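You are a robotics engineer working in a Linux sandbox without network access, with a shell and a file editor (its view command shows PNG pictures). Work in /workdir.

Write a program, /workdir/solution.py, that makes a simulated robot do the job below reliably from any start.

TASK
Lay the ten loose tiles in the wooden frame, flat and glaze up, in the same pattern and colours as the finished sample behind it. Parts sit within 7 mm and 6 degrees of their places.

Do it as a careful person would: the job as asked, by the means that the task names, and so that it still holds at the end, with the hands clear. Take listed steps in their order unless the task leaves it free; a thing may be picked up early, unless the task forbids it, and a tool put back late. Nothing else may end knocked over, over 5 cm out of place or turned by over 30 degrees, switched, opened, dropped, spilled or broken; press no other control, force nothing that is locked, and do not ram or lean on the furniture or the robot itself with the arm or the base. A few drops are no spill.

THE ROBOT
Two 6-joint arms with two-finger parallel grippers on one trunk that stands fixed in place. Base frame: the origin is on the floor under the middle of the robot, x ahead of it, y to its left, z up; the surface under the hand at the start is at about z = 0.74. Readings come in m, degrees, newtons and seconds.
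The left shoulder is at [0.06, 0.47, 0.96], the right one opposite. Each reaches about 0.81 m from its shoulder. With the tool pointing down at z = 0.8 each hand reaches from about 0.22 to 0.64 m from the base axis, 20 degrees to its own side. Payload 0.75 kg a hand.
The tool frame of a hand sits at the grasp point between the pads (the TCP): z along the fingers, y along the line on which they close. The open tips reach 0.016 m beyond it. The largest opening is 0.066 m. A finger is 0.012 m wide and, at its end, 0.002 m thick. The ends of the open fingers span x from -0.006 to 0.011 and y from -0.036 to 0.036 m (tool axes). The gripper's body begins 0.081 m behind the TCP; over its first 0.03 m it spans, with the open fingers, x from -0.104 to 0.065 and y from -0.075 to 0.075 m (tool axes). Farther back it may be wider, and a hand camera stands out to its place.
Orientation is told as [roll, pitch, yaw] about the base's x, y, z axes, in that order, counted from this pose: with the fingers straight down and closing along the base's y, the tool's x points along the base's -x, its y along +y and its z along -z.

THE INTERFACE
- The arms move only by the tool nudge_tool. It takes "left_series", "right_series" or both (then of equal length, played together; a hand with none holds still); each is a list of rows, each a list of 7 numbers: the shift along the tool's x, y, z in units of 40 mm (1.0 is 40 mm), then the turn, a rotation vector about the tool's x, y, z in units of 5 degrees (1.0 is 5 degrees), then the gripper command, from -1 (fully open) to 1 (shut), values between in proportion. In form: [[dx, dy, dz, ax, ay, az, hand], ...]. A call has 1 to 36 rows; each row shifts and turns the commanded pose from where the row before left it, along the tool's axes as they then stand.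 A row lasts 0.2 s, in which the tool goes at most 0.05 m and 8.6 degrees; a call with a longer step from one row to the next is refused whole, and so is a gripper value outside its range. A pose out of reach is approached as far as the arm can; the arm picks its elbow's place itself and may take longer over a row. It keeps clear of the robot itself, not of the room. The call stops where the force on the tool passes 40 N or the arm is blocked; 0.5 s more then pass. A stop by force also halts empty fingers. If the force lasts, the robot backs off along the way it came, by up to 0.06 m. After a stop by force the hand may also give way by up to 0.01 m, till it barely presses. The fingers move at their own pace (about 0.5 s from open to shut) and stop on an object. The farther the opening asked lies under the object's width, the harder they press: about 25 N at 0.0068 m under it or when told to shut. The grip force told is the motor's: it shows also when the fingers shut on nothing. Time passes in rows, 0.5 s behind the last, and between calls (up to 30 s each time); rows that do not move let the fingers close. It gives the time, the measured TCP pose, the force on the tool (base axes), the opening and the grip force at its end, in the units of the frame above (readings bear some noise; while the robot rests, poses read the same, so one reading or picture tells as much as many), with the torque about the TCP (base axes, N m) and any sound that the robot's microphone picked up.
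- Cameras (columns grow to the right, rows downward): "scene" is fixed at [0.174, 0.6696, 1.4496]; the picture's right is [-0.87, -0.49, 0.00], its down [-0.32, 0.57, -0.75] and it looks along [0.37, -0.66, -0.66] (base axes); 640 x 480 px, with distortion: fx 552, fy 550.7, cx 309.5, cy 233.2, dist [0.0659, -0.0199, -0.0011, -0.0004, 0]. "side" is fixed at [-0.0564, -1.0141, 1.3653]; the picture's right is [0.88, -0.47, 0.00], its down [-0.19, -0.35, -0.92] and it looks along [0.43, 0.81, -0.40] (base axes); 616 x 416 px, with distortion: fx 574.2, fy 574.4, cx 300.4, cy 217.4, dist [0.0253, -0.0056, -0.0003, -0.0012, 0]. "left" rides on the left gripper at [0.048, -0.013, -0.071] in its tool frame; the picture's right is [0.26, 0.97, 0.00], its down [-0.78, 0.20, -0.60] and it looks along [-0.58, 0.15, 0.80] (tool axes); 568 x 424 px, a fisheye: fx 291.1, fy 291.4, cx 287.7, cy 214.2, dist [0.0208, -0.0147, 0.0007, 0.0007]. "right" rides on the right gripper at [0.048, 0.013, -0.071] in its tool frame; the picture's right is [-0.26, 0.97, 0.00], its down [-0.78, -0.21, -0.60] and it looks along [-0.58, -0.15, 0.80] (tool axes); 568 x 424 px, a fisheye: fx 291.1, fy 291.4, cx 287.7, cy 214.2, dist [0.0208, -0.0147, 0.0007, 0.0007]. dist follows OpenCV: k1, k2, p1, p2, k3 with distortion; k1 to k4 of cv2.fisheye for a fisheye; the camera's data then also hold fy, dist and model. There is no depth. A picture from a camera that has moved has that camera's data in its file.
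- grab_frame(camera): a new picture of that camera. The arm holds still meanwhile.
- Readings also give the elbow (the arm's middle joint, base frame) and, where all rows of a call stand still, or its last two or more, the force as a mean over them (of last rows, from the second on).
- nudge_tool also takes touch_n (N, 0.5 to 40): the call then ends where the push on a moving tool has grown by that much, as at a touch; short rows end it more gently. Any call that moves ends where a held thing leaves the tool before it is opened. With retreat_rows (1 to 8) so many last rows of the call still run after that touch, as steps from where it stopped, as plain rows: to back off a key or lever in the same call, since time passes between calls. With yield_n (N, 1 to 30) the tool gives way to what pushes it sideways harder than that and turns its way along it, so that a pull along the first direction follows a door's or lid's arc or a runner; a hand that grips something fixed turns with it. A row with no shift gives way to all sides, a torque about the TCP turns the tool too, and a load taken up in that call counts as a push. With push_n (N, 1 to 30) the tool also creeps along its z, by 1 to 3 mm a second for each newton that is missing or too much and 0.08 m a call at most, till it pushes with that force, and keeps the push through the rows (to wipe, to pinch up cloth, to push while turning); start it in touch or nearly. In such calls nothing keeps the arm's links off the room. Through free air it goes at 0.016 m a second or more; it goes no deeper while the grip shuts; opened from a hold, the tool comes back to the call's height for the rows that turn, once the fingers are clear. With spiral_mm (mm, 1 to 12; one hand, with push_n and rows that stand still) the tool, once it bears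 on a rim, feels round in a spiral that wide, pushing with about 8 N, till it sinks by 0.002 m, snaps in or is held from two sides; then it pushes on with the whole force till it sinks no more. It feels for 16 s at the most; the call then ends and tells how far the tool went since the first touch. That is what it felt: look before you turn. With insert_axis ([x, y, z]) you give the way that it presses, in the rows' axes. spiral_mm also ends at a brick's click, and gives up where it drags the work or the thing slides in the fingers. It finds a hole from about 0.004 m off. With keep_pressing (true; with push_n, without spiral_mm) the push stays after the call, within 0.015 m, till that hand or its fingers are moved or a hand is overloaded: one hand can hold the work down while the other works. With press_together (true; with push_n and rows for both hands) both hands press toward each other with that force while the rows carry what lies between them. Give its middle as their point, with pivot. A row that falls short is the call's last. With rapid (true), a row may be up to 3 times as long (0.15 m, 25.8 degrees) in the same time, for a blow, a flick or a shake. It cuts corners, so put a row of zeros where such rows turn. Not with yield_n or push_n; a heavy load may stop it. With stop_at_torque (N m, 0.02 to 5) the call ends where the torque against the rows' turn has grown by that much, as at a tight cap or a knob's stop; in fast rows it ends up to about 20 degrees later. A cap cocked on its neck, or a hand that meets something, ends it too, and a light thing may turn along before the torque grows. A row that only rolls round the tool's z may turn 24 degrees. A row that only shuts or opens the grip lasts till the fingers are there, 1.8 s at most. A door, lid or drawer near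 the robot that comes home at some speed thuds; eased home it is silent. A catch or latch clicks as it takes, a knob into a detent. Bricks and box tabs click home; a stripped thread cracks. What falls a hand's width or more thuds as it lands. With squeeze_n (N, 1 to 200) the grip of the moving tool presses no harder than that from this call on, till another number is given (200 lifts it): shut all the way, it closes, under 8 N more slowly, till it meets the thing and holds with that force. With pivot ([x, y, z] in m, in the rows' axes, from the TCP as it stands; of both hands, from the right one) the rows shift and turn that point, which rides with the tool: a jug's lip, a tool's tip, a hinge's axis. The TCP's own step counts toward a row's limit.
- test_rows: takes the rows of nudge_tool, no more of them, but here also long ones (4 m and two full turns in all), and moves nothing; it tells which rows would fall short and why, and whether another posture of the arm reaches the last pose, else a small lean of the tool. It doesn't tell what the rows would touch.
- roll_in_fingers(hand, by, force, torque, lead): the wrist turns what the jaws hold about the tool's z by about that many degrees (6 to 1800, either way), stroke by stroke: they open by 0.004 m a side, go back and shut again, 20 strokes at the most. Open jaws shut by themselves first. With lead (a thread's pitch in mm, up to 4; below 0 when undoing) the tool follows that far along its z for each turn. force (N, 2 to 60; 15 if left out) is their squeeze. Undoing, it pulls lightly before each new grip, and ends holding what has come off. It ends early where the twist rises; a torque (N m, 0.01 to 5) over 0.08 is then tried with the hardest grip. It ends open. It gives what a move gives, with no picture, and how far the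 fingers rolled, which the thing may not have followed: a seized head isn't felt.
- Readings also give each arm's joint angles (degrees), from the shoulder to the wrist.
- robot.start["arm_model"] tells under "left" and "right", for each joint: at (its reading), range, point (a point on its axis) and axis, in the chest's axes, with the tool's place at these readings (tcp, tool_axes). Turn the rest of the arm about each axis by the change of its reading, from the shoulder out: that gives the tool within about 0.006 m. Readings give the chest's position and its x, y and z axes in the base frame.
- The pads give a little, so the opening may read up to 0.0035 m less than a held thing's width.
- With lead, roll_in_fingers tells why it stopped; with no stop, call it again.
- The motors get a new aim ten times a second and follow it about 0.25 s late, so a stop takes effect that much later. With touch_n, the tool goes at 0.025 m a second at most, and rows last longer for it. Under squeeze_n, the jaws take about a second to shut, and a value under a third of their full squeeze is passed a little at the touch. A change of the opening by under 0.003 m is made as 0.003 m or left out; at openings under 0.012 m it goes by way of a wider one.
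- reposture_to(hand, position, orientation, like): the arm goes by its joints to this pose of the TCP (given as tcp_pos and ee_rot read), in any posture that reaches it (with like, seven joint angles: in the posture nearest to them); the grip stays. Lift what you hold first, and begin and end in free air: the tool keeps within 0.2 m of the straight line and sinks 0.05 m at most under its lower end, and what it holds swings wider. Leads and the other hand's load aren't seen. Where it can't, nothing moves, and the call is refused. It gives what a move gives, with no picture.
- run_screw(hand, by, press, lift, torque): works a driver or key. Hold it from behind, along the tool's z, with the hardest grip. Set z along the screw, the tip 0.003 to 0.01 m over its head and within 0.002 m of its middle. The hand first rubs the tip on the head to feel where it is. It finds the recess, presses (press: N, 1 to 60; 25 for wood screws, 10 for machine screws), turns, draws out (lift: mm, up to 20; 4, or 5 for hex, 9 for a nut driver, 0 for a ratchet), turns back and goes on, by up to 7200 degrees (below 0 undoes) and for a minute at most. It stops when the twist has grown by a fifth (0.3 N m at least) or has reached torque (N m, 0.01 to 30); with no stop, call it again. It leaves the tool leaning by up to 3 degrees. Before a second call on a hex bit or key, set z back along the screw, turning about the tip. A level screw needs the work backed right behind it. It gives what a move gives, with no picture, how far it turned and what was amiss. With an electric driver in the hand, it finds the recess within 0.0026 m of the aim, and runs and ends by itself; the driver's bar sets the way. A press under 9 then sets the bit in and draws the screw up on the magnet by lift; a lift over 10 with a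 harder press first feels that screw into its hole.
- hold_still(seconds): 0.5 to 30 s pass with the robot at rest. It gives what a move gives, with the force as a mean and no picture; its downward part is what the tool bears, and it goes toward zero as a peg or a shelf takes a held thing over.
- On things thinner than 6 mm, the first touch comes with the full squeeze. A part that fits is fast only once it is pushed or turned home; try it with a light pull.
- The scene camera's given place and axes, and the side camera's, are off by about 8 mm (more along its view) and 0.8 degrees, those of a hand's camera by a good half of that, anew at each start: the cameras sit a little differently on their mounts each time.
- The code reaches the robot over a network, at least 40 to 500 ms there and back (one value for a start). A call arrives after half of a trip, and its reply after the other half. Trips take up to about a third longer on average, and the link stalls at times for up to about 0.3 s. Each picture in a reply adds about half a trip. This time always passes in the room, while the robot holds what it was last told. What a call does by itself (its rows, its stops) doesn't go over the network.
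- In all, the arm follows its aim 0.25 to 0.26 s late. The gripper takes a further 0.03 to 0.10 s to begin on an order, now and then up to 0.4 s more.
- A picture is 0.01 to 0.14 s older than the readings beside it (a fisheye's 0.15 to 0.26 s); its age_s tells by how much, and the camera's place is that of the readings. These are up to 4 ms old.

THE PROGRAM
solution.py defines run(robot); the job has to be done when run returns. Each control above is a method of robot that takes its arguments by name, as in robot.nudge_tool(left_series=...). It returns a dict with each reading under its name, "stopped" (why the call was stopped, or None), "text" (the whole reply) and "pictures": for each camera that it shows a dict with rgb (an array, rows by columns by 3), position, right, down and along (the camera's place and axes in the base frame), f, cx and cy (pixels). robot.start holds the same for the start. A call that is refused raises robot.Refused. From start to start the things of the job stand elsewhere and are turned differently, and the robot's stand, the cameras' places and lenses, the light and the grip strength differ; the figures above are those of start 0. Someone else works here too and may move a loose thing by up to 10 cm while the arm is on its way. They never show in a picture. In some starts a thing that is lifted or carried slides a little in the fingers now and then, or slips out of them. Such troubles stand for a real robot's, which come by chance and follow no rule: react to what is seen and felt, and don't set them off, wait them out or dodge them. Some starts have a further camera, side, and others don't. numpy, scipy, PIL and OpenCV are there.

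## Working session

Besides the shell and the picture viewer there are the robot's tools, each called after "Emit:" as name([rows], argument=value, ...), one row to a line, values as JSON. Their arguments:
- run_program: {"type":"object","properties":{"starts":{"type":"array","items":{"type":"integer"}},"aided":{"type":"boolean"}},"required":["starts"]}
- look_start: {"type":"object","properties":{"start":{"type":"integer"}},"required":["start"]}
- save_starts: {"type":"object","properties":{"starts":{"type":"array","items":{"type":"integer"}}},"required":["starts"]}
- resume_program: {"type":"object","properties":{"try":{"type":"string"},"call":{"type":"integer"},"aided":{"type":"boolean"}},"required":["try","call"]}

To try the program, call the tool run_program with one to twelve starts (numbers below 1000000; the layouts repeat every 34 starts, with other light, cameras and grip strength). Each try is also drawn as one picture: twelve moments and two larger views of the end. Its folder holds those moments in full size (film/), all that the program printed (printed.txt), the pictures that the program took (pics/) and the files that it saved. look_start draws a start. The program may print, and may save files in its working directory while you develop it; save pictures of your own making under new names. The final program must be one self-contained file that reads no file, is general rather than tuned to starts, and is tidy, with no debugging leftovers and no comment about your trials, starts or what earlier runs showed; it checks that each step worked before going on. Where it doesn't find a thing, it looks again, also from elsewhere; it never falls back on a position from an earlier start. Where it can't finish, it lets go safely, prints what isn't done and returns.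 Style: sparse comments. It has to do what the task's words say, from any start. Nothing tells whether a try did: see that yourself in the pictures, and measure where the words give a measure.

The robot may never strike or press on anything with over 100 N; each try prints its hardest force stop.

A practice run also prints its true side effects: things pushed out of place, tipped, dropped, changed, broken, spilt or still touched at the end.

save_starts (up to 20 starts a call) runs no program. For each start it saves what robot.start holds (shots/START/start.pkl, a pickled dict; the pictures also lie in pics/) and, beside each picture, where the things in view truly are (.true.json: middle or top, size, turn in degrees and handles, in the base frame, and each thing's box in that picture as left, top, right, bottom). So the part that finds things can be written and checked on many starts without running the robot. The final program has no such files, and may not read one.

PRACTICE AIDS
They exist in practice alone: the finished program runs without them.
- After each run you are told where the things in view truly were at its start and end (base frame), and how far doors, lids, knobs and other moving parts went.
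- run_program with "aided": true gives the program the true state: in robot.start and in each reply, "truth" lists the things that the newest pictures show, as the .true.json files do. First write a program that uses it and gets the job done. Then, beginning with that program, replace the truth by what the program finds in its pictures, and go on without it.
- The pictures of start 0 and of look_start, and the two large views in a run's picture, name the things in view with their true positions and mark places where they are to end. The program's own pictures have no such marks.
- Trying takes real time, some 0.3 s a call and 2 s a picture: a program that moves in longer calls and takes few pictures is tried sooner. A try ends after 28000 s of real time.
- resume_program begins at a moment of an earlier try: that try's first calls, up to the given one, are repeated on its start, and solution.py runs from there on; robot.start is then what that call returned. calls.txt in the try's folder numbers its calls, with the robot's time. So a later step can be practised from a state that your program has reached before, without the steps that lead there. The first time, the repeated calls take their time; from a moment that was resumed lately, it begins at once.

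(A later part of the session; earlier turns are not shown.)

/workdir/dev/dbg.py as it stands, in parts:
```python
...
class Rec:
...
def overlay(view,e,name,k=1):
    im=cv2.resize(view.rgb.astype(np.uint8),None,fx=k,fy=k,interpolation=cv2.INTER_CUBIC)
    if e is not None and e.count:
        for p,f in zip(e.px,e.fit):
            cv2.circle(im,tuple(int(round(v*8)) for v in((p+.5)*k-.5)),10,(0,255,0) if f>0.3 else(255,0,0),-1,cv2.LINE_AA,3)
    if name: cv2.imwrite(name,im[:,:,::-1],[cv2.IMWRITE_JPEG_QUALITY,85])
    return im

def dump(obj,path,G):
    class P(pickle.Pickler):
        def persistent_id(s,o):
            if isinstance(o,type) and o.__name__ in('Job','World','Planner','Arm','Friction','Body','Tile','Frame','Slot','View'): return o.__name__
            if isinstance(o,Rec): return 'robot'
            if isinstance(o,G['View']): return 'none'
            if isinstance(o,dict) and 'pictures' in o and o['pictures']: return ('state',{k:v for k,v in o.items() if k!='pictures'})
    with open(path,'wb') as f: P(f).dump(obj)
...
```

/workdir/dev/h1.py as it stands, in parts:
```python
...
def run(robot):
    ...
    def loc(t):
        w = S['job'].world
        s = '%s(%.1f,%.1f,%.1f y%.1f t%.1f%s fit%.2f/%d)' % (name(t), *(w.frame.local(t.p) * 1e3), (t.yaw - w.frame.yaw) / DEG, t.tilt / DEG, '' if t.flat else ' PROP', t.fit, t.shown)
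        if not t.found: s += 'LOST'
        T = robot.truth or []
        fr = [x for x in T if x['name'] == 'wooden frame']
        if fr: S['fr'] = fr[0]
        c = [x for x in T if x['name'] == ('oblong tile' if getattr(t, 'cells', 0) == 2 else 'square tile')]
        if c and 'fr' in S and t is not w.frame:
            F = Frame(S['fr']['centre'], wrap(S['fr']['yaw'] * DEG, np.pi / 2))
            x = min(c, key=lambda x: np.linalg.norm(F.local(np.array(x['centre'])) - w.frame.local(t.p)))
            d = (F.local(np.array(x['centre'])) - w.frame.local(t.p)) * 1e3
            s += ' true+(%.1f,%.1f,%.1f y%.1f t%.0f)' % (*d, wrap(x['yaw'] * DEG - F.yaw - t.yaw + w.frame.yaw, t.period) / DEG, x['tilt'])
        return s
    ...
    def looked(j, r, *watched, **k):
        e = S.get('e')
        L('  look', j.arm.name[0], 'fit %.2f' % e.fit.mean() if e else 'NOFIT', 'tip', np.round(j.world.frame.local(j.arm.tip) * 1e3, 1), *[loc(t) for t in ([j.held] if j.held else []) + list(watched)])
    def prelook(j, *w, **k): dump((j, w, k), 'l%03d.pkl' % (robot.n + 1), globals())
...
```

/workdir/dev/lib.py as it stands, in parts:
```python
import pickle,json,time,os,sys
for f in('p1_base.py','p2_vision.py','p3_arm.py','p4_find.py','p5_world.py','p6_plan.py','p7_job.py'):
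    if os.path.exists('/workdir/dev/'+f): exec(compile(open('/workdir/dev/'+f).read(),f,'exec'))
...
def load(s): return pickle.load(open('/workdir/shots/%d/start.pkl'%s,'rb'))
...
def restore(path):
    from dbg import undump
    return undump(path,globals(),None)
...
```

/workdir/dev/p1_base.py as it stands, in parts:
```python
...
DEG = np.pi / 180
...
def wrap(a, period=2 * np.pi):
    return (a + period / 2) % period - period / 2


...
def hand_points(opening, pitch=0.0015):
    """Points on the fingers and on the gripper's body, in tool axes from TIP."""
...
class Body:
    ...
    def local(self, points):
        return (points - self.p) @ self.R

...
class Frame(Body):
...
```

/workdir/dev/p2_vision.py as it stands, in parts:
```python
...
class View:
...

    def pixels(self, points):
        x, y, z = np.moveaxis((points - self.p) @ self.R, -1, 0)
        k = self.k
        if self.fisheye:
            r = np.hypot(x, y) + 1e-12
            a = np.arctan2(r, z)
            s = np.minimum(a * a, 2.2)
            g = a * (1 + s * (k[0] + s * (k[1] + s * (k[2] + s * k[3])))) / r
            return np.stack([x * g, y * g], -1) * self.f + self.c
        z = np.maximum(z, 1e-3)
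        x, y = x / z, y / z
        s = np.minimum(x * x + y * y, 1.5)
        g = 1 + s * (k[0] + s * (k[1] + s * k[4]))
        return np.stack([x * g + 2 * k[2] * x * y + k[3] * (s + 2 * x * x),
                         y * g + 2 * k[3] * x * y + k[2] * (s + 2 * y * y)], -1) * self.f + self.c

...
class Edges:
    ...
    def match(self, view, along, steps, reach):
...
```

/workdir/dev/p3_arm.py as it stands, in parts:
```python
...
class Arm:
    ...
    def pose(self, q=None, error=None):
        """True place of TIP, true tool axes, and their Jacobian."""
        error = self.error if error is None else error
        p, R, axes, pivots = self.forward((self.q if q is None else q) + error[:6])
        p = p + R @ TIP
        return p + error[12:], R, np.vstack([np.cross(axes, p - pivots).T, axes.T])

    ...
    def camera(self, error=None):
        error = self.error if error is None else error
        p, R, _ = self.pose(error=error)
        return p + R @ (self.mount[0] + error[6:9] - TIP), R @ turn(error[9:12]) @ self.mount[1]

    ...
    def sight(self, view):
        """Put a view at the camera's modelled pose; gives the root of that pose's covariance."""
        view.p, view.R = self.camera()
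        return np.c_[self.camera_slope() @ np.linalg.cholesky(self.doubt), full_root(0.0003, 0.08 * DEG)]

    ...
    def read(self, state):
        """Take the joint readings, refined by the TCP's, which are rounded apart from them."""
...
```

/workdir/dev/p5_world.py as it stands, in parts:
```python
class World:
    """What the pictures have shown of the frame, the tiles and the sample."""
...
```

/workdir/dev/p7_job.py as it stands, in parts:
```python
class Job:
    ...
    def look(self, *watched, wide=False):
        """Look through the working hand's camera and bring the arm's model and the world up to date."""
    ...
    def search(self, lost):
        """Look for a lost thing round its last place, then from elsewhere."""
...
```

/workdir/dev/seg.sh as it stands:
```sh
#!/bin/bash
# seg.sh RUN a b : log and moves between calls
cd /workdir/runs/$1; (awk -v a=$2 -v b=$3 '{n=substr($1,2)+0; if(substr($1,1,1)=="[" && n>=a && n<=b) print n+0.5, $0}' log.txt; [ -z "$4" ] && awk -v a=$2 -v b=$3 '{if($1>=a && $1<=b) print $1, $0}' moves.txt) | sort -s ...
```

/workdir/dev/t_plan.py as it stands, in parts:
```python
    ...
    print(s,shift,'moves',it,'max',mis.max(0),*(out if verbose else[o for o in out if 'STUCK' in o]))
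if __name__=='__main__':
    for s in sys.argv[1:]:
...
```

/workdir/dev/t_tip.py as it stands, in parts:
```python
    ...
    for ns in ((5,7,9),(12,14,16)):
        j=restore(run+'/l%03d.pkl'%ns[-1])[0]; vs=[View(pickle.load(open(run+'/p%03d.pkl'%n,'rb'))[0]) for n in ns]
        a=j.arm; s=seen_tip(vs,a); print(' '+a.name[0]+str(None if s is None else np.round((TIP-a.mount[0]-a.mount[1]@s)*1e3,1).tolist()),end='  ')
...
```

```bash
cd /workdir/runs && python3 - <<'E'
import glob,re
for run in sorted(glob.glob('016_start*')):
    L=open(run+'/replies.txt').read().split('\n')
    for i,l in enumerate(L):
        if 'reposture_to' in l:
            h='left' if "'hand': 'left'" in l else 'right'
            req=re.search(r"'position': (\[.*?\])",l).group(1); like=re.search(r"'like': (\[.*?\])",l).group(1)
            got=re.search(h+r"_tcp_pos: (\[.*?\])",l).group(1); ja=re.search(h+r"_joint angles: (\[.*?\])",l).group(1)
            print(run,l.split()[0],h,req,got,like,ja)
E
grep -h reposture_to 016_start4/replies.txt | tr '|' '\n' | tail -8; ls 016_start4 | sed -E 's/[0-9]+/N/' | sort | uniq -c; du -sh 016_start4/* | sort -h | tail -3
```

```text
016_start11 #183 left [0.6114, 0.0446, 0.8368] [0.6102, 0.0456, 0.8314] [37.6, 53.4, 0.0, 59.0, 0.9, 22.1, -1.3] [37.6, 53.7, 0.0, 59.2, 1.0, 22.0, -1.3]
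016_start11 #197 left [0.6196, 0.0481, 0.8415] [0.6172, 0.0498, 0.8317] [37.0, 53.9, 0.0, 57.3, 0.0, 22.9, -1.1] [37.0, 54.5, 0.0, 57.5, 0.0, 23.1, -1.1]
016_start13 #20 left [0.5197, 0.3738, 0.854] [0.5195, 0.3738, 0.852] [11.6, 16.4, 0.0, 122.4, 43.3, 0.8, -34.8] [11.6, 16.6, 0.0, 122.4, 43.0, 0.8, -34.6]
016_start13 #58 left [0.6416, 0.0945, 0.8456] [0.6398, 0.0958, 0.8392] [41.2, 58.0, 0.0, 50.1, 131.4, -42.0, -105.4] [41.2, 58.3, 0.0, 50.4, 131.6, -42.0, -105.4]
016_start13 #79 left [0.629, 0.0872, 0.8034] [0.6269, 0.0892, 0.7946] [41.5, 62.1, 0.0, 47.4, 138.3, -43.0, -113.4] [41.5, 62.7, 0.0, 47.6, 138.4, -43.0, -113.3]
016_start13 #232 right [0.5784, -0.3615, 0.8234] [0.5774, -0.362, 0.8206] [16.4, 29.7, 0.0, 113.6, 44.2, -17.4, -29.3] [16.4, 30.0, 0.0, 113.7, 44.2, -17.6, -29.3]
016_start24 #20 left [0.5398, 0.3766, 0.863] [0.5395, 0.3767, 0.8609] [10.8, 17.6, 0.0, 119.2, 59.4, 0.6, -55.7] [10.8, 17.9, 0.0, 119.2, 59.8, 0.6, -56.1]
016_start3 #69 left [0.6418, 0.2495, 0.8298] [0.6404, 0.2501, 0.8243] [9.5, 62.8, 0.0, 38.3, 39.2, 75.1, -91.5] [9.5, 63.2, 0.0, 38.4, 39.0, 75.1, -91.6]
016_start3 #93 left [0.6377, 0.2492, 0.8276] [0.6365, 0.2499, 0.8223] [9.7, 61.0, 0.0, 42.2, 38.9, 73.0, -91.5] [9.7, 61.4, 0.0, 42.2, 38.7, 72.9, -91.5]
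016_start3 #188 right [0.4884, -0.36, 0.8729] [0.488, -0.36, 0.8712] [14.4, 9.8, 0.0, 128.5, 42.5, 0.2, -34.7] [14.4, 9.9, 0.0, 128.4, 42.4, 0.2, -34.6]
016_start4 #165 right [0.4922, -0.3671, 0.8701] [0.4926, -0.3671, 0.8688] [13.4, 10.4, 0.0, 128.0, 45.4, 0.1, -37.4] [13.4, 10.7, 0.0, 128.0, 45.3, 0.0, -37.3]
016_start6 #185 left [0.6013, 0.0204, 0.8381] [0.6002, 0.0218, 0.8316] [40.1, 54.3, 0.0, 58.3, -4.3, 19.5, -0.9] [40.1, 54.7, 0.0, 58.6, -4.5, 19.4, -0.7]
016_start8 #468 left [0.517, 0.058, 0.8191] [0.5163, 0.0585, 0.8148] [35.1, 51.9, 0.0, 58.0, 26.9, 55.6, -67.0] [35.1, 52.3, 0.0, 58.0, 26.8, 55.6, -67.0]
 right_ft_force: [-0.2, -0.5, 1.3] 
 right_torque: [-0.01, -0.11, -0.12] 
 right_finger_gap: 0.0659 
 right_finger_force: 0.1 
 right_joint angles: [13.4, 10.7, 0.0, 128.0, 45.3, 0.0, -37.3] 
 right_elbow: [0.171, -0.444, 1.2441] 
 chest position: [-0.0001, 0.0001, 0.9599] 
 chest axes: [[1.0, 0.0, 0.0], [0.0, 1.0, 0.0], [0.0, 0.0, 1.0]]
      1 calls.txt
      1 film
      1 film.png
    157 lN.pkl
      1 log.txt
      1 moves.txt
    160 pN.pkl
      1 pics
      1 printed.txt
      1 replies.txt
     20 sN.pkl
      1 solution.py
    159 vN.jpg
1.4M	016_start4/film.png
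2.9M	016_start4/film
57M	016_start4/pics
```

```bash
cd /workdir/runs && python3 - <<'E'
import re,numpy as np,ast
for run,n,h in(('016_start11',197,'l'),('016_start13',79,'l'),('016_start6',185,'l'),('016_start3',93,'l')):
    rows=[]
    for l in open(run+'/moves.txt'):
        m=re.match(r'(\d+) (\w) (\d) dq (\[.*?\]) miss (\[.*?\]) lag (\[.*?\])',l)
        if m and m[2]==h and m[3]=='1': rows.append((int(m[1]),ast.literal_eval(m[4]),ast.literal_eval(m[6])))
    for name,sel in(('before',[r for r in rows if r[0]<n-20]),('after',[r for r in rows if r[0]>n])):
        up=[r[2][1] for r in sel if r[1][1]<-0.5]; dn=[r[2][1] for r in sel if r[1][1]>0.5]
        print(run,name,len(up),len(dn),'q2 lag up %.2f down %.2f'%(np.median(up),np.median(dn)),'q3',np.round(np.median([r[2][2] for r in sel]),2))
E
```

```text
016_start11 before 15 27 q2 lag up 1.48 down -0.09 q3 -0.4
016_start11 after 16 18 q2 lag up 1.55 down -0.23 q3 0.36
016_start13 before 5 7 q2 lag up 0.15 down -0.02 q3 0.7
016_start13 after 25 26 q2 lag up 1.85 down 0.11 q3 0.25
016_start6 before 13 19 q2 lag up 0.35 down -0.39 q3 0.11
016_start6 after 18 21 q2 lag up 1.72 down -0.13 q3 0.7
016_start3 before 8 13 q2 lag up 0.75 down -0.14 q3 -0.31
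016_start3 after 20 24 q2 lag up 1.46 down -0.23 q3 0.78
```

```bash
cd /workdir/dev; ./seg.sh 016_start13 226 236; grep -E "^#(229|230|231) " ../runs/016_start13/replies.txt | tr '|' '\n' | grep -E "^#|right_|stopped|out of"; ./seg.sh 016_start13 40 82
```

```text
226 r 1 dq [0.14,-0.06,-0.07,0.0,0.0,0.0] miss [-0.06,0.0,0.0,-0.08,-0.06,0.5] lag [-0.5,1.19,0.33,0.9,-0.22,-1.63] mm [0.27,-0.52,0.11] q5 -18
227 r 0 dq [0.06,1.65,-0.8,0.0,0.0,0.0] miss [-0.06,0.04,-0.01,-0.42,-0.04,0.58] lag [-0.55,0.27,0.32,0.47,-0.25,-1.05] mm [0.27,-0.2,-0.13] q5 -18
[228 310s]   look r fit 0.68 tip [39.3,-354.0,-7.8] B1#0(50.2,-353.2,-7.0 y3.1 t0.0 fit0.57/10) true+(-3.2,3.2,0.0 y-0.1 t0)
230 r 1 dq [0.0,-6.87,3.19,0.0,0.0,0.0] miss [-0.02,0.24,0.12,-0.79,0.3,0.52] lag [0.0,0.0,0.0,0.0,0.0,0.0] mm [-1.85,0.58,-3.37] q5 -18
[230 314s] STOP stopped in row 5 (right hand): the held thing left the tool; the commanded pose is now the measured one
[230 314s] UPSET stopped in row 5 (right hand): the held thing left the tool; the commanded pose is now the measured one
[230 314s] RECOVER
231 r 1 dq [0.0,-0.49,0.2,0.0,0.0,0.0] miss [-0.01,-0.33,0.08,-0.59,0.09,0.71] lag [-0.01,0.89,-0.27,-0.59,0.09,0.71] mm [0.33,0.71,2.59] q5 -17
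[233 317s]   look r fit 0.79 tip [36.6,-352.9,38.7]
[233 317s] SEARCH B1#0(37.4,-353.1,0.0 y3.1 t0.0 fit0.57/10)LOST true+(4.6,3.1,-7.0 y7.9 t0)
234 r 1 dq [-2.89,0.98,-40.6,-41.52,87.09,45.82] miss [-0.16,-0.61,0.87,0.54,-0.21,-0.34] lag [-0.31,-0.22,1.45,0.36,-0.4,-0.31] mm [-2.93,-0.31,0.86] q5 69
[235 321s]   look r fit 0.69 tip [4.3,-354.0,136.8]
[235 321s]   -> B1#0(42.8,-353.4,-7.0 y10.8 t0.0 fit0.57/10) true+(-0.8,3.4,0.0 y0.2 t0)
[235 321s] PICK right B1#0(42.8,-353.4,-7.0 y10.8 t0.0 fit0.57/10) true+(-0.8,3.4,0.0 y0.2 t0) az11 lean47 cost 3.16 pt [-11.0,0.0,0.0] open 66.0
236 r 1 dq [-0.03,-1.51,39.97,15.87,-80.92,-27.45] miss [-0.05,-0.21,0.25,-1.67,-0.06,1.87] lag [-0.21,0.02,0.14,-2.12,0.02,2.0] mm [-0.87,0.36,0.82] q5 -12
#229 nudge_tool {'right_series': 1} clock: 312.0 
 right_tcp_pos: [0.5814, -0.3623, 0.7747] 
 right_ee_rot: [1.7, -46.9, -3.4] 
 right_ft_force: [-4.6, -1.2, 3.2] 
 right_mean force: [-4.4, -1.14, 2.87] 
 right_torque: [-0.09, -0.15, -0.04] 
 right_finger_gap: 0.0488 
 right_finger_force: 32.6 
 right_joint angles: [16.4, 37.1, 0.0, 110.0, 45.6, -17.8, -30.5] 
 right_elbow: [0.2789, -0.406, 1.1629] 
#230 nudge_tool {'right_series': 5} clock: 314.2 
 right_tcp_pos: [0.5782, -0.3621, 0.8175] 
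 right_ee_rot: [3.6, -49.9, -4.4] 
 right_ft_force: [-0.5, -0.1, -1.0] 
 right_torque: [-0.07, -0.14, -0.03] 
 right_finger_gap: 0.0 
 right_finger_force: 25.9 
 right_joint angles: [16.4, 30.5, 0.0, 113.3, 44.8, -17.5, -30.0] 
 right_elbow: [0.2549, -0.413, 1.188] 
 stopped in row 5 (right hand): the held thing left the tool; the commanded pose is now the measured one
#231 nudge_tool {'right_series': 5} clock: 316.0 
 right_tcp_pos: [0.5784, -0.3615, 0.8234] 
 right_ee_rot: [4.3, -50.4, -4.9] 
 right_ft_force: [5.9, 1.2, -2.8] 
 right_torque: [0.04, 0.09, 0.02] 
 right_finger_gap: 0.0 
 right_finger_force: 26.0 
 right_joint angles: [16.4, 29.7, 0.0, 113.6, 44.2, -17.4, -29.3] 
 right_elbow: [0.252, -0.4141, 1.1912] 
40 l 1 dq [-0.21,-0.08,-0.32,0.0,0.0,0.0] miss [0.12,0.1,-0.25,0.1,0.0,-0.33] lag [0.09,2.12,1.19,0.1,0.26,0.02] mm [-0.31,-1.79,0.31] q5 -41
[41 77s]   look l fit 0.71 tip [75.9,73.0,18.3] Y1#1(73.9,73.2,18.8 y0.2 t0.9 fit0.49/6) true+(3.1,1.8,-0.8 y-0.2 t1)
[41 77s]   landing [78.5,78.5,5.0] lift 5.0 cost 0.13
42 l 1 dq [-0.28,0.08,-0.1,0.0,0.0,0.0] miss [0.2,0.44,-0.57,-0.06,-0.38,0.11] lag [0.23,0.42,0.71,0.04,-0.12,0.13] mm [-0.65,-1.51,-1.56] q5 -42
43 l 1 dq [-0.13,-0.27,0.25,0.0,0.0,0.0] miss [-0.04,0.27,-0.27,0.27,-0.01,-0.6] lag [0.06,2.49,-0.05,0.31,-0.13,-0.47] mm [0.06,-0.03,-1.85] q5 -42
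[44 79s]   look l fit 0.71 tip [77.4,75.3,16.5] Y1#1(75.4,75.6,17.1 y0.7 t1.3 fit0.52/6) true+(3.6,1.4,-1.1 y0.3 t1)
[44 79s]   landing [78.5,78.5,5.0] lift 5.0 cost 0.13
45 l 0 dq [-0.05,1.02,-0.76,0.0,0.0,0.0] miss [0.02,-0.12,-0.15,-0.49,0.29,0.72] lag [0.08,0.21,0.79,-0.18,0.16,0.25] mm [1.8,-1.62,3.42] q5 -41
46 l 0 dq [-0.0,-0.01,0.52,0.0,0.0,0.0] miss [0.0,0.01,-0.52,-0.0,-0.0,0.2] lag [0.08,0.23,-0.52,-0.18,0.16,0.45] mm [1.78,-1.63,3.32] q5 -41
[47 82s]   look l fit 0.69 tip [79.1,73.4,13.0] Y1#1(77.4,73.8,13.3 y1.3 t1.1 fit0.52/8) true+(3.6,2.2,-1.3 y-0.3 t0)
[47 82s]   landing [78.5,78.5,5.0] lift 5.0 cost 0.12
48 l 0 dq [-0.05,-0.03,0.54,0.0,0.0,0.0] miss [0.05,-0.6,0.55,0.32,0.02,-0.23] lag [0.13,1.71,0.03,0.13,0.18,0.23] mm [-1.35,-0.4,2.9] q5 -41
49 l 0 dq [-0.1,0.58,-0.6,0.0,0.0,0.0] miss [0.12,-0.32,0.12,-0.08,-0.1,-0.07] lag [0.25,-0.07,1.04,0.06,0.09,0.16] mm [-0.37,-1.05,2.99] q5 -41
[50 85s]   look l fit 0.69 tip [76.6,74.6,12.8] Y1#1(74.9,74.9,13.2 y1.0 t1.0 fit0.51/4) true+(4.1,2.1,-1.2 y0.0 t1)
[50 85s]   landing [78.5,78.5,5.0] lift 5.0 cost 0.15
51 l 0 dq [-0.42,0.63,-0.65,0.0,0.0,0.0] miss [0.38,-0.43,0.25,0.09,0.13,-0.03] lag [0.63,-0.5,1.3,0.14,0.21,0.13] mm [-2.4,-4.5,3.32] q5 -41
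52 l 0 dq [-0.42,0.37,-0.15,0.0,0.0,0.0] miss [0.47,0.4,-1.24,0.02,-0.53,-0.07] lag [1.1,-0.1,0.05,0.16,-0.32,0.06] mm [-0.3,-5.8,3.15] q5 -42
[53 88s]   look l fit 0.66 tip [78.4,73.4,12.7] Y1#1(76.6,73.9,13.0 y1.7 t1.2 fit0.42/7) true+(2.1,3.5,-1.0 y0.3 t0)
[53 88s]   landing [78.9,78.8,5.0] lift 5.0 cost 0.15
54 l 0 dq [-0.43,0.23,0.04,0.0,0.0,0.0] miss [0.43,-0.25,0.25,-0.53,0.38,0.56] lag [1.53,-0.35,0.23,-0.36,0.06,0.62] mm [-1.89,-5.05,2.4] q5 -42
55 l 0 dq [-0.42,0.09,0.2,0.0,0.0,0.0] miss [0.44,-0.11,0.03,-0.22,0.18,0.2] lag [0.0,0.0,0.0,0.0,0.0,0.0] mm [-2.19,-5.03,1.59] q5 -41
[55 90s] UPSET the arm fell short
[55 90s]   misfit [9.11,1.74]
[55 90s] RECOVER
56 l 1 dq [0.0,-3.75,2.5,0.0,0.0,0.0] miss [-2.08,1.31,-0.93,0.73,-0.56,-0.96] lag [0.0,0.0,0.0,0.0,0.0,0.0] mm [12.01,22.22,-10.92] q5 -42
[56 92s] UPSET the arm fell short
[56 92s] RECOVER
57 l 1 dq [0.0,-1.45,0.92,0.0,0.0,0.0] miss [0.02,-2.2,-0.03,0.36,-0.09,-0.25] lag [0.02,-0.14,-0.08,0.36,-0.09,-0.25] mm [3.59,-4.03,25.72] q5 -42
[59 95s]   look l fit 0.76 tip [92.4,93.8,58.5] Y1#1(91.7,94.4,59.0 y4.0 t4.1 fit0.62/7) true+(1.3,0.6,-5.0 y-1.0 t4)
[59 95s] SET the yellow tile at row 1,column 1 slot [78.0,78.0,5.0] hold [0.12,0.6,-0.83] gap 48.8
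60 l 1 dq [1.16,1.94,-2.02,6.1,-0.52,-7.18] miss [-0.02,1.14,-0.79,0.04,-0.42,0.01] lag [0.01,0.33,0.07,0.07,-0.3,-0.02] mm [-0.22,1.34,-8.61] q5 -43
[61 97s]   look l fit 0.68 tip [75.6,75.9,30.6] Y1#1(75.0,76.5,31.3 y0.6 t0.8 fit0.51/7) true+(3.0,1.5,-2.3 y-1.6 t0)
[61 97s]   landing [78.5,78.5,5.0] lift 5.0 cost 0.19
62 l 1 dq [-0.01,1.94,-1.53,0.0,0.0,0.0] miss [-0.0,-0.07,0.73,-0.49,0.36,0.41] lag [0.01,-0.05,1.06,-0.43,0.07,0.4] mm [-1.04,1.41,-3.0] q5 -43
63 l 1 dq [0.03,-0.08,-0.3,0.0,0.0,0.0] miss [-0.02,0.05,-0.19,0.58,-0.02,-0.22] lag [-0.02,1.85,0.64,0.16,0.05,0.18] mm [-0.37,-0.86,-0.24] q5 -43
[64 100s]   look l fit 0.71 tip [75.5,73.9,17.5] Y1#1(73.7,74.2,17.8 y-0.0 t0.2 fit0.48/7) true+(4.3,1.8,-1.8 y-1.0 t1)
[64 100s]   landing [78.5,78.5,5.0] lift 5.0 cost 0.25
65 l 1 dq [-0.23,0.12,-0.29,0.0,0.0,0.0] miss [0.23,0.26,-0.4,-0.07,-0.09,-0.1] lag [0.14,0.22,0.33,0.09,-0.05,0.08] mm [-0.74,-2.56,-0.33] q5 -43
66 l 1 dq [-0.2,-0.21,0.32,0.0,0.0,0.0] miss [0.21,0.25,0.24,-0.32,0.02,0.22] lag [0.24,2.19,-0.01,-0.23,-0.03,0.29] mm [-2.21,-0.52,-4.05] q5 -43
[67 102s]   look l fit 0.72 tip [75.1,75.1,14.1] Y1#1(73.4,75.8,14.4 y0.5 t0.9 fit0.47/9) true+(4.6,1.2,-1.4 y-1.5 t1)
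[67 102s]   landing [78.5,78.5,5.0] lift 5.0 cost 0.23
68 l 1 dq [-0.15,-0.17,-0.31,0.0,0.0,0.0] miss [0.14,0.09,-0.01,0.17,-0.01,-0.22] lag [0.26,2.19,0.62,-0.06,-0.04,0.07] mm [-1.44,-1.41,-1.26] q5 -43
69 l 1 dq [-0.17,-0.09,-0.03,0.0,0.0,0.0] miss [-0.02,0.06,-0.33,0.33,-0.1,-0.4] lag [0.14,2.21,0.3,0.26,-0.14,-0.33] mm [0.41,-0.65,0.87] q5 -43
[70 105s]   look l fit 0.67 tip [78.1,74.7,19.2] Y1#1(76.4,75.2,19.7 y0.5 t0.5 fit0.50/10) true+(4.6,1.8,-1.7 y-1.5 t0)
[70 105s]   landing [78.5,78.5,5.0] lift 5.0 cost 0.21
71 l 0 dq [-0.03,1.19,-0.67,0.0,0.0,0.0] miss [-0.01,-0.1,-0.44,0.19,-0.02,-0.19] lag [0.14,0.17,-0.13,0.46,-0.16,-0.52] mm [1.42,-1.65,3.82] q5 -43
72 l 0 dq [-0.03,0.1,0.39,0.0,0.0,0.0] miss [0.04,-0.09,-0.26,-0.39,0.21,0.29] lag [0.17,0.08,-0.45,0.07,0.05,-0.23] mm [1.86,-1.62,3.64] q5 -43
[73 108s]   look l fit 0.71 tip [79.2,73.6,13.1] Y1#1(77.5,74.1,13.5 y0.3 t0.7 fit0.43/9) true+(5.5,1.9,-1.5 y-1.3 t0)
[73 108s]   landing [78.5,78.5,5.0] lift 5.0 cost 0.24
74 l 0 dq [-0.04,0.01,0.5,0.0,0.0,0.0] miss [0.07,-0.03,-0.34,-0.4,0.11,0.42] lag [0.24,0.04,-0.8,-0.32,0.17,0.19] mm [1.68,-1.76,3.45] q5 -42
75 l 0 dq [-0.02,-0.01,0.52,0.0,0.0,0.0] miss [-0.01,-0.21,-0.01,-0.22,0.47,0.08] lag [0.23,-0.16,-0.8,-0.54,0.64,0.27] mm [1.6,-1.69,3.33] q5 -42
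[76 110s]   look l fit 0.71 tip [79.0,73.8,12.9] Y1#1(77.3,74.2,13.3 y-0.0 t1.0 fit0.46/9) true+(5.7,1.8,-1.3 y-1.0 t0)
[76 110s]   landing [78.5,78.5,5.0] lift 5.0 cost 0.24
77 l 0 dq [-0.34,0.18,0.18,0.0,0.0,0.0] miss [0.37,-0.3,0.12,-0.31,0.09,0.4] lag [0.0,0.0,0.0,0.0,0.0,0.0] mm [-1.45,-3.96,3.31] q5 -42
[77 112s] UPSET the arm fell short
[77 112s]   misfit [9.18,0.01]
[77 112s] RECOVER
78 l 1 dq [0.0,-3.52,2.34,0.0,0.0,0.0] miss [-0.59,1.34,-0.46,1.51,-1.1,-1.46] lag [-0.59,3.3,-0.58,1.51,-1.1,-1.46] mm [-1.6,9.13,-16.24] q5 -43
[80 115s]   look l fit 0.69 tip [74.4,85.9,13.6] Y1#1(72.5,86.2,14.2 y0.6 t1.3 fit0.55/7) true+(5.5,1.8,-2.2 y-0.6 t2)
[80 115s] SET the yellow tile at row 1,column 1 slot [78.0,78.0,5.0] hold [1.02,0.23,-1.69] gap 48.8
81 l 1 dq [0.35,-0.95,-2.83,2.02,-1.82,-2.56] miss [0.04,-0.99,0.82,-0.23,0.08,0.46] lag [0.04,-0.22,1.16,-0.2,0.17,0.44] mm [-0.37,0.21,6.62] q5 -45
[82 117s]   look l fit 0.69 tip [79.0,76.2,46.5] Y1#1(78.7,76.8,47.4 y0.5 t0.8 fit0.43/7) true+(3.3,1.2,-2.4 y-1.5 t0)
[82 117s]   landing [78.5,78.5,5.0] lift 5.0 cost 0.25
```

```bash
cd /workdir/dev; cat mont.py; python3 mont.py 016_start13 41 47 73 82
```

```text
import cv2,numpy as np,sys
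d=sys.argv[1]; ims=[cv2.imread('/workdir/runs/%s/v%03d.jpg'%(d,int(n))) for n in sys.argv[2:]]
ims=[cv2.resize(i,(568,424)) if i is not None else np.zeros((424,568,3),np.uint8) for i in ims]
for i,n in zip(ims,sys.argv[2:]): cv2.putText(i,n,(5,415),0,0.7,(0,255,255),2)
if len(ims)%2: ims.append(ims[0]*0)
cv2.imwrite('/workdir/view/a.png',np.vstack([np.hstack(ims[k:k+2]) for k in range(0,len(ims),2)]))
```

View /workdir/view/a.png

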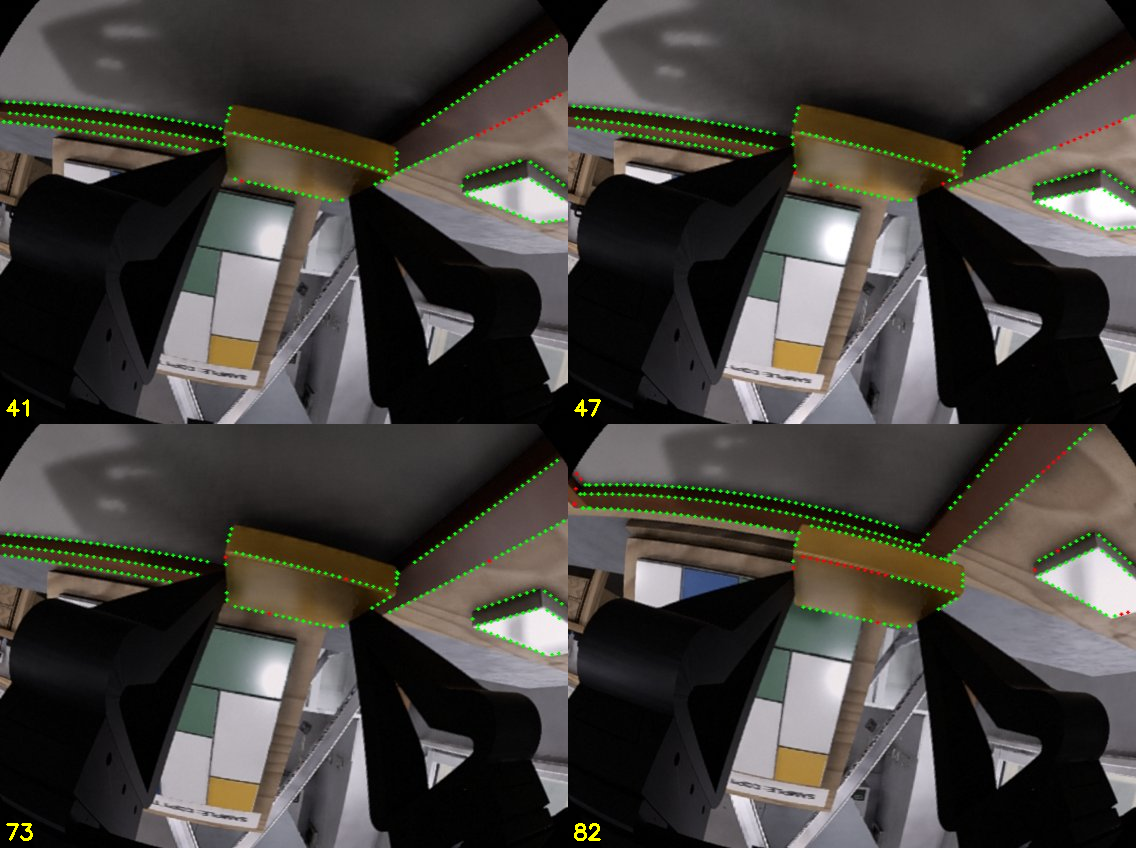

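```bash
cd /workdir/dev; cat > fm.py <<'E'
from lib import *
import glob
def get(run,n):
    d='/workdir/runs/%s/'%run
    j,w,k=restore(d+'l%03d.pkl'%n); pic,T,fr=pickle.load(open(d+'p%03d.pkl'%n,'rb'))
    return j,w,k,pic,T,fr
if __name__=='__main__':
    ims=[]
    for run,n in [('016_start13',47),('016_start2',300),('016_start11',None),('016_start6',None),('016_start3',None),('016_start9',None)]:
        if n is None:
            want={'016_start11':0,'016_start6':0.066,'016_start3':0.058,'016_start9':0}[run]
            for f in sorted(glob.glob('/workdir/runs/%s/l[0-9]*.pkl'%run))[30:]:
                j=restore(f)[0]
                if abs(j.arm.gap-want)<0.001: n=int(f[-7:-4]); break
        j,w,k,pic,T,fr=get(run,n); v=View(pic); a=j.arm; a.sight(v); p,R,_=a.pose()
        im=(255*(v.rgb/255)**0.5).astype(np.uint8).copy()
        for px in v.pixels(p+hand_points(round(a.gap,3))@R.T): cv2.circle(im,tuple(px.astype(int)),1,(255,0,0),-1)
        cs,_=cv2.findContours(v.hidden.astype(np.uint8),cv2.RETR_LIST,cv2.CHAIN_APPROX_NONE); cv2.drawContours(im,cs,-1,(0,255,255),1)
        cv2.putText(im,'%s %d %s %.0f'%(run,n,a.name,a.gap*1e3),(5,415),0,0.6,(0,255,0),2)
        ims.append(cv2.resize(im,(568,424)))
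    cv2.imwrite('/workdir/view/a.png',np.vstack([np.hstack(ims[k:k+2]) for k in range(0,6,2)])[:,:,::-1])
E
python3 fm.py
```

```text
(no output)
```

View /workdir/view/a.png

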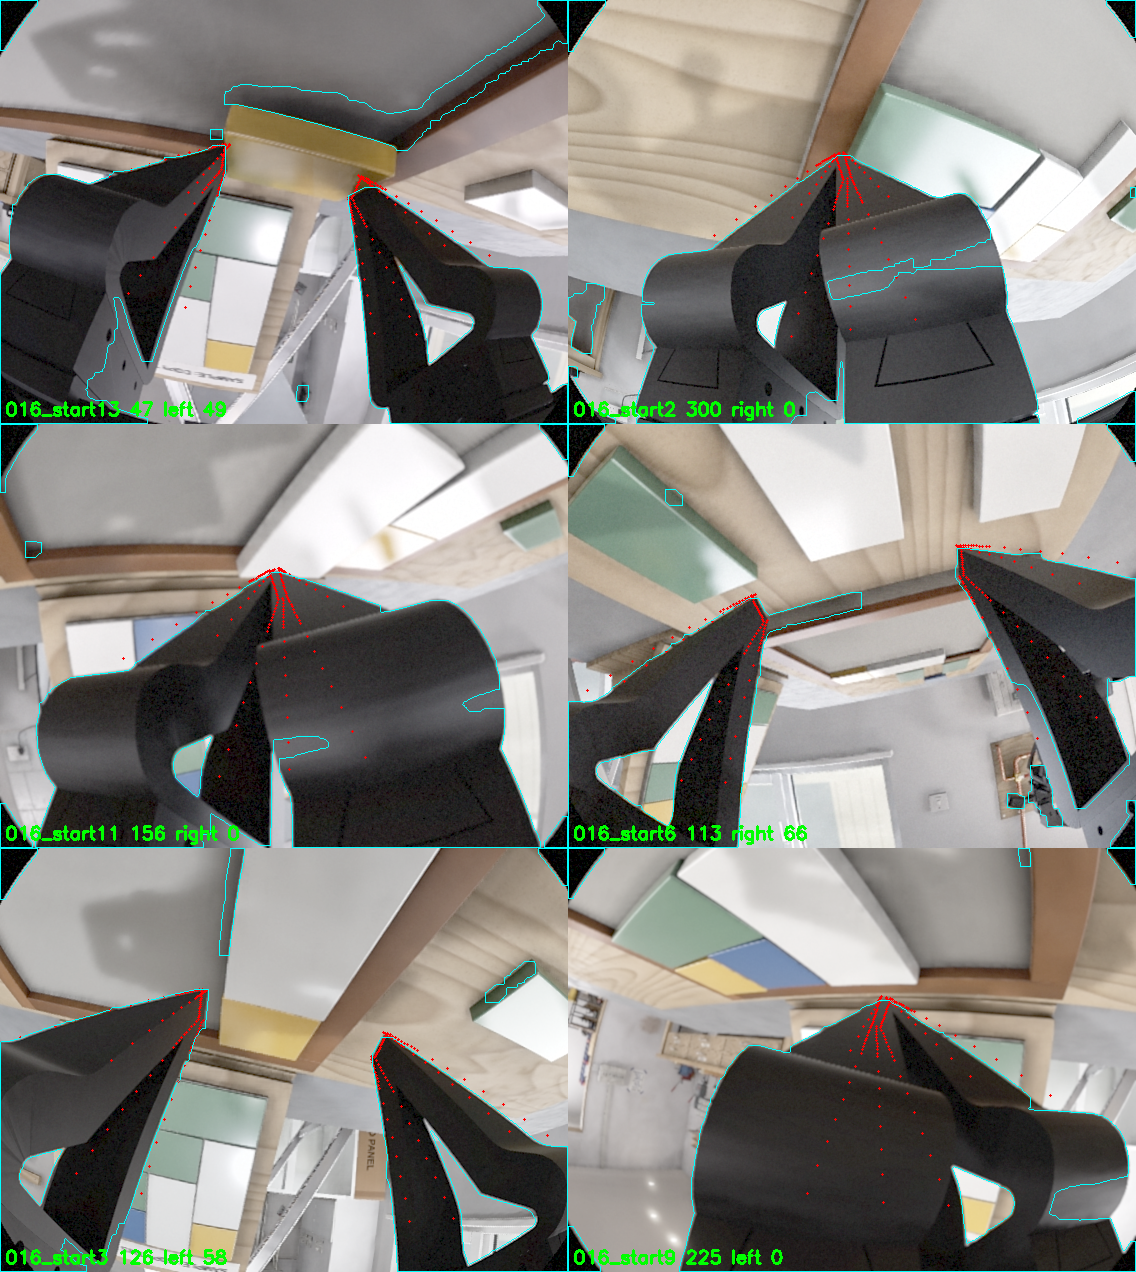

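```bash
cd /workdir/dev; git init -q . 2>/dev/null; git add p?_*.py h1.py >/dev/null 2>&1; git -c user.name=a -c user.email=a@b commit -qm "after run 016" 2>&1 | tail -1; mkdir -p v16 && cp p?_*.py v16/
cat > rp.py <<'E'
"""replay looks: rp.py TAG MODE RUNGLOB ; MODE held|all"""
import os; os.environ['OMP_NUM_THREADS']=os.environ['OPENBLAS_NUM_THREADS']='1'
from fm import *
cv2.setNumThreads(1)
import multiprocessing as mp
def terr(w,t,T,fr):
    c=[x for x in T if x['name']==('oblong tile' if t.cells==2 else 'square tile')]
    if not c or not fr: return None
    F=Frame(fr['centre'],wrap(fr['yaw']*DEG,np.pi/2))
    x=min(c,key=lambda x:np.linalg.norm(F.local(np.array(x['centre']))-w.frame.local(t.p)))
    d=(F.local(np.array(x['centre']))-w.frame.local(t.p))*1e3
    return np.r_[d,wrap(x['yaw']*DEG-F.yaw-t.yaw+w.frame.yaw,t.period)/DEG,x['tilt']-t.tilt/DEG]
def one(run):
    out=[]; hold=None
    for f in sorted(glob.glob('/workdir/runs/%s/l[0-9]*.pkl'%run)):
        n=int(f[-7:-4])
        if not os.path.exists(f.replace('/l','/p')): continue
        j=restore(f)[0]
        if not j.held: hold=None
        if MODE=='held' and not j.held or not j.plan: continue
        j,w,k,pic,T,fr=get(run,n)
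        j.picture=lambda c:View(pic)
        if j.held and hold is not None and hold[0]==j.world.tiles.index(j.held): j.hold=hold[1]
        t0=time.process_time(); up=''
        try: j.look(*w,**k)
        except Upset as e: up=str(e)
        if j.held: hold=j.world.tiles.index(j.held),j.hold
        for t in ([j.held] if j.held else list(w)):
            e=terr(j.world,t,T,fr)
            out.append(dict(run=run,n=n,held=t is j.held,e=e,fit=t.fit,shown=t.shown,loc=j.world.frame.local(t.p),up=up,cpu=time.process_time()-t0,col=t.colour,cells=t.cells,missed=[b.missed for b in [j.world.frame]+j.world.tiles]))
    return out
if __name__=='__main__':
    TAG,MODE=sys.argv[1:3]
    runs=[r.split('/')[-1] for g in sys.argv[3:] for r in sorted(glob.glob('/workdir/runs/'+g)) if r.split('/')[-1]!='016_start12']
    with mp.Pool(2) as P: R=sum(P.map(one,runs,1),[])
    pickle.dump(R,open('rp_%s.pkl'%TAG,'wb'))
    for held in(True,False):
        S=[r for r in R if r['held']==held and r['e'] is not None and np.abs(r['loc'][:2]).max()<0.12 and not r['up']]
        if not S: continue
        E=np.array([r['e'] for r in S]); d=np.linalg.norm(E[:,:2],axis=1)
        print('held' if held else 'lying',len(S),'rms',np.sqrt((np.clip(E,-8,8)**2).mean(0)),'xy pct50/90/99',np.percentile(d,(50,90,99)),'>2.5:',(d>2.5).sum(),'tilt>3:',(abs(E[:,4])>3).sum(),'fit %.2f'%np.mean([r['fit'] for r in S]),'cpu %.2f'%np.mean([r['cpu'] for r in S]))
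    print('upsets',[(r['run'][4:],r['n']) for r in R if r['up']],'missed',sum(max(r['missed'])>0 for r in R),'frame missed',sum(r['missed'][0]>0 for r in R))
E
time python3 rp.py base all '016_start*'
```

```text
bash: line 135: git: command not found
held 724 rms [1.59 1.06 1.23 0.8  1.19] xy pct50/90/99 [1.14 2.91 5.95] >2.5: 101 tilt>3: 26 fit 0.60 cpu 0.06
lying 403 rms [1.37 0.96 0.56 0.66 0.59] xy pct50/90/99 [1.06 2.21 7.5 ] >2.5: 30 tilt>3: 6 fit 0.65 cpu 0.06
upsets [('start11', 167), ('start11', 303), ('start13', 438), ('start2', 304), ('start3', 347), ('start6', 430), ('start8', 293)] missed 87 frame missed 30
real	0m58.441s
user	1m47.689s
sys	0m2.018s
```

```bash
cd /workdir/dev; python3 - <<'E'
import re
def sub(f,a,b):
    s=open(f).read(); assert s.count(a)==1,(f,a,s.count(a)); open(f,'w').write(s.replace(a,b))
sub('p2_vision.py','''    def pixels(self, points):
''','''    def mask_hand(self, line):
        """A hand's camera sees the hand only below this line of points; dark patches above it are shadows."""
        px = self.pixels(line)
        rows, columns = np.ogrid[:self.size[1], :self.size[0]]
        above = rows < np.interp(columns, *px[px[:, 0].argsort()].T) - 6
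        self.hidden[above & (np.hypot(columns - self.c[0], rows - self.c[1]) < self.f[0])] = 0
        self.hidden = cv2.morphologyEx(self.hidden, cv2.MORPH_CLOSE, np.ones((23, 23), np.uint8))

    def pixels(self, points):
''')
sub('p3_arm.py','''        view.p, view.R = self.camera()
        return np.c_''','''        (p, R, _), (view.p, view.R) = self.pose(), self.camera()
        view.mask_hand(p + np.outer(np.linspace(-0.3, 0.3, 61), R[:, 1]))
        return np.c_''')
E
cp /dev/null x; time python3 rp.py m1 all '016_start*'
```

```text
held 724 rms [2.62 1.53 1.91 0.9  2.45] xy pct50/90/99 [ 1.32  5.73 10.29] >2.5: 177 tilt>3: 99 fit 0.50 cpu 0.07
lying 404 rms [1.33 0.92 0.55 0.63 0.6 ] xy pct50/90/99 [1.05 2.15 7.38] >2.5: 26 tilt>3: 7 fit 0.64 cpu 0.07
upsets [('start11', 167), ('start11', 303), ('start13', 438), ('start3', 347), ('start6', 430), ('start8', 293)] missed 83 frame missed 29
real	1m0.699s
user	1m50.901s
sys	0m2.047s
```

```bash
cd /workdir/dev; cat > worst.py <<'E'
import pickle,sys,numpy as np
np.set_printoptions(precision=1,suppress=True,linewidth=200)
R=pickle.load(open('rp_%s.pkl'%sys.argv[1],'rb')); held=sys.argv[2]=='1'; lim=float(sys.argv[3])
last=None
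for r in R:
    if r['held']==held and r['e'] is not None and np.abs(r['loc'][:2]).max()<0.12 and not r['up'] and (np.linalg.norm(r['e'][:2])>lim or abs(r['e'][4])>lim):
        if last and last[0]==r['run'] and r['n']-last[1]<12: print('',r['n'],end='')
        else: print('\n',r['run'][4:],r['col'],r['cells'],r['e'],'fit %.2f'%r['fit'],r['n'],end='')
        last=r['run'],r['n']
print()
E
python3 worst.py base 1 3.5; python3 worst.py m1 1 3.5
```

```text
 start10 green 2 [-1.6 -0.3 -4.7  1.5 -5.1] fit 0.28 253 256 259 261 267 271 282 286 297 300 304 306
 start11 yellow 1 [ 3.2  2.3 -1.1 -0.4 -0.1] fit 0.51 38 41 44
 start11 yellow 1 [ 4.4  0.4  1.9  0.6 -1. ] fit 0.45 293 297 300
 start11 green 2 [-0.7 -0.4 -3.9  2.5 -4.1] fit 0.30 363
 start13 yellow 1 [ 3.1  1.8 -0.8 -0.2  0.1] fit 0.49 41 44 47 50 53 64 67 70 73 76 80 82 86 89 92 95 98 101
 start13 white 2 [-2.2  8.8 -0.1  4.4 -3. ] fit 0.27 198 200
 start2 yellow 1 [ 3.2  1.7 -0.8 -0.   0.5] fit 0.62 48 51
 start24 yellow 1 [ 3.1  2.  -1.3 -0.7 -0.8] fit 0.54 40 43 45 48 51
 start24 white 2 [-0.7  5.1 -1.  -1.5 -2. ] fit 0.43 164 166
 start4 yellow 1 [-5.1 -1.5  1.1  2.  -0.7] fit 0.53 31 38 41
 start6 yellow 1 [ 3.4  1.3 -1.1  0.4  0.6] fit 0.63 58 61 64 67 70
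 start6 yellow 1 [-2.   1.6 -1.   0.6 -6.2] fit 0.34 326
 start7 yellow 1 [ 2.6  2.5 -0.4  0.3 -0. ] fit 0.55 59 62 65
 start7 white 2 [ 3.4  1.  -0.7 -0.6  0.6] fit 0.70 96
 start7 white 2 [-0.9  7.2  3.  -2.1 -2. ] fit 0.20 147
 start7 yellow 1 [-4.4 -0.9  1.5  0.3 -1. ] fit 0.34 225
 start8 yellow 1 [ 3.6  1.6 -0.5 -0.4 -0.8] fit 0.50 45 48
 start8 white 2 [-0.9 -3.6 -3.4  0.8 -4.3] fit 0.43 125 129 132
 start9 yellow 1 [ 3.3 -1.7 -1.4 -0.6  0.5] fit 0.51 81 84
 start9 green 2 [-2.  -0.7 -4.8  2.3  6.2] fit 0.42 143 146 150
 start9 green 2 [-1.1  3.6 -2.2 -1.7 -5.7] fit 0.28 349 353

 start10 white 2 [-6.9  0.7 -0.3 -1.8 -4.8] fit 0.52 124 127 130 133
 start10 yellow 1 [  2.4  -1.1   3.4   1.5 -10. ] fit 0.26 209 212
 start10 green 2 [-1.2 -6.2 -0.6 -0.4 -0.4] fit 0.61 349 352 355
 start11 yellow 1 [ 3.3  1.3 -1.2 -1.1  0.8] fit 0.38 41
 start11 white 2 [-7.6  0.9  1.8 -1.1 -3. ] fit 0.57 141 144 147 150
 start11 yellow 1 [ 4.4  0.5  1.9  0.6 -1. ] fit 0.45 293 297 300
 start11 blue 1 [ -1.6  -1.4   5.3  -0.7 -11.1] fit 0.14 461 464 466 469 471
 start13 yellow 1 [ 5.2  0.3 -1.2 -1.2 -0.6] fit 0.39 53
 start13 yellow 1 [ 3.3  1.4 -1.8 -1.7 -1. ] fit 0.41 70 73 76 80 86 89 92 95 98 101
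 start13 blue 1 [-2.1  0.4 -5.2 -0.8 -9. ] fit 0.40 257
 start13 green 2 [-1.9 -4.4  0.   0.1  0. ] fit 0.31 377
 start13 blue 1 [ 6.5 -0.2 -1.  -0.7 -6.4] fit 0.58 421 423
 start2 yellow 1 [ 4.6  1.3  2.3 -0.5 -8.3] fit 0.24 48 51
 start2 white 2 [-9.4  2.2  4.  -1.1 -2.1] fit 0.43 135 138 141 144 146 149
 start2 blue 1 [ 3.1 -0.6  2.3  0.5 -9.7] fit 0.30 184
 start2 yellow 1 [ 7.8  0.7 -8.4 -0.2 -6.9] fit 0.15 241
 start2 blue 1 [ 7.2 -0.4 -1.   0.8 -6.2] fit 0.55 401 403 406 409
 start24 yellow 1 [10.   1.3  1.2 -0.6 -8.8] fit 0.34 45 48 51
 start24 white 2 [-0.7  5.1 -1.  -1.5 -2. ] fit 0.43 164 166 170 173 176 179
 start24 blue 1 [ 4.   0.2  3.6 -1.  -7.8] fit 0.19 224 227 230
 start3 white 2 [-10.4   0.2   0.8  -1.7   2.7] fit 0.41 168 172 175 178 181
 start3 green 2 [-0.5 -2.9 -3.3  1.2 -5.7] fit 0.35 330 333 336 339 342
 start3 green 2 [-0.3 -5.7  0.7  0.   0.5] fit 0.57 368
 start3 blue 1 [-0.3 -7.2 -1.3  1.  -4.4] fit 0.48 432 435
 start4 yellow 1 [-5.  -1.2  1.   1.9 -0.7] fit 0.53 31
 start4 yellow 1 [-3.2 -0.4  0.4  4.2 -5.4] fit 0.39 53
 start4 white 2 [-8.5  0.9  1.5 -1.5 -2.1] fit 0.50 149 152 155 158
 start4 blue 1 [-1.8 -0.3 -5.5 -0.3 -7.9] fit 0.14 188 191 194 197
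 start4 green 2 [-1.9 -3.9  0.2  0.2 -1.4] fit 0.65 357 360 363 366
 start4 blue 1 [  0.7  -0.9   4.8  -1.7 -10.4] fit 0.18 427 430 433 436 439
 start6 yellow 1 [ 3.8  1.3 -1.2 -0.6  0.2] fit 0.42 70
 start6 white 2 [-6.3  1.7  2.8 -1.  -0.8] fit 0.42 154 156 158 161 164
 start6 yellow 1 [-3.5  0.8  0.1 -1.1 -0.3] fit 0.59 313 317 320 323 326
 start6 blue 1 [-0.2 -5.8 -1.   1.  -3.9] fit 0.42 483 489
 start7 white 2 [ 2.  -0.5 -4.1 -2.  -4.1] fit 0.52 101 104 107
 start7 white 2 [-0.9  7.2  3.  -2.1 -2. ] fit 0.20 147 153 156 158
 start7 yellow 1 [-4.3 -0.9  1.5  0.3 -0.9] fit 0.28 225 229 232 235 238
 start7 green 2 [-0.1 -2.5 -3.9  2.  -5.2] fit 0.30 282
 start7 green 2 [-0.1 -5.1 -0.2  0.4  0.4] fit 0.77 316
 start7 blue 1 [-0.2 -0.1  3.7 -0.4 -9.8] fit 0.27 365 368 371 374
 start8 white 2 [-1.1 -3.6 -3.4  0.8 -4.3] fit 0.43 125 129 132
 start9 yellow 1 [ 0.4 -0.8 -1.3  1.6 -3.7] fit 0.47 67
 start9 green 2 [-0.6 -1.3 -2.2  1.6 -4.4] fit 0.43 130 136 139 141 143 146 150 154 156 158 162 165 168 171 173 175 179 182 185 188 191
 start9 white 2 [-9.6  0.3  2.6  0.5 -1.1] fit 0.30 214 217 219
 start9 green 2 [-1.   3.6 -2.1 -1.7 -5.7] fit 0.28 349 353 357 360 363 366
 start9 white 2 [-1.6 -0.8 -2.4 -0.5 -4.8] fit 0.50 410 413
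```

```bash
cd /workdir/dev; cat > show.py <<'E'
"""show.py run:n ... : replay looks, draw overlay with mask"""
from fm import *
ims=[]
for a in sys.argv[1:]:
    run,n=a.split(':'); n=int(n); run=run if '_' in run else '016_start'+run
    j,w,k,pic,T,fr=get(run,n); v=View(pic); j.picture=lambda c:v
    S={}
    f=World.observe
    def g(*a,**k): S['e']=f(*a,**k); return S['e']
    World.observe=g
    try: j.look(*w,**k)
    except Upset as e: print(a,e)
    World.observe=f
    v.rgb=255*(v.rgb/255)**0.6
    im=overlay(v,S['e'],None)
    cs,_=cv2.findContours(v.hidden.astype(np.uint8),cv2.RETR_LIST,cv2.CHAIN_APPROX_NONE); cv2.drawContours(im,cs,-1,(0,255,255),1)
    cv2.putText(im,a,(5,415),0,0.6,(0,255,0),2); ims.append(cv2.resize(im,(568,424)))
if len(ims)%2: ims.append(ims[0]*0)
cv2.imwrite('/workdir/view/a.png',np.vstack([np.hstack(ims[k:k+2]) for k in range(0,len(ims),2)])[:,:,::-1])
E
python3 show.py 2:138 4:430 10:352 24:45
```

```text
(no output)
```

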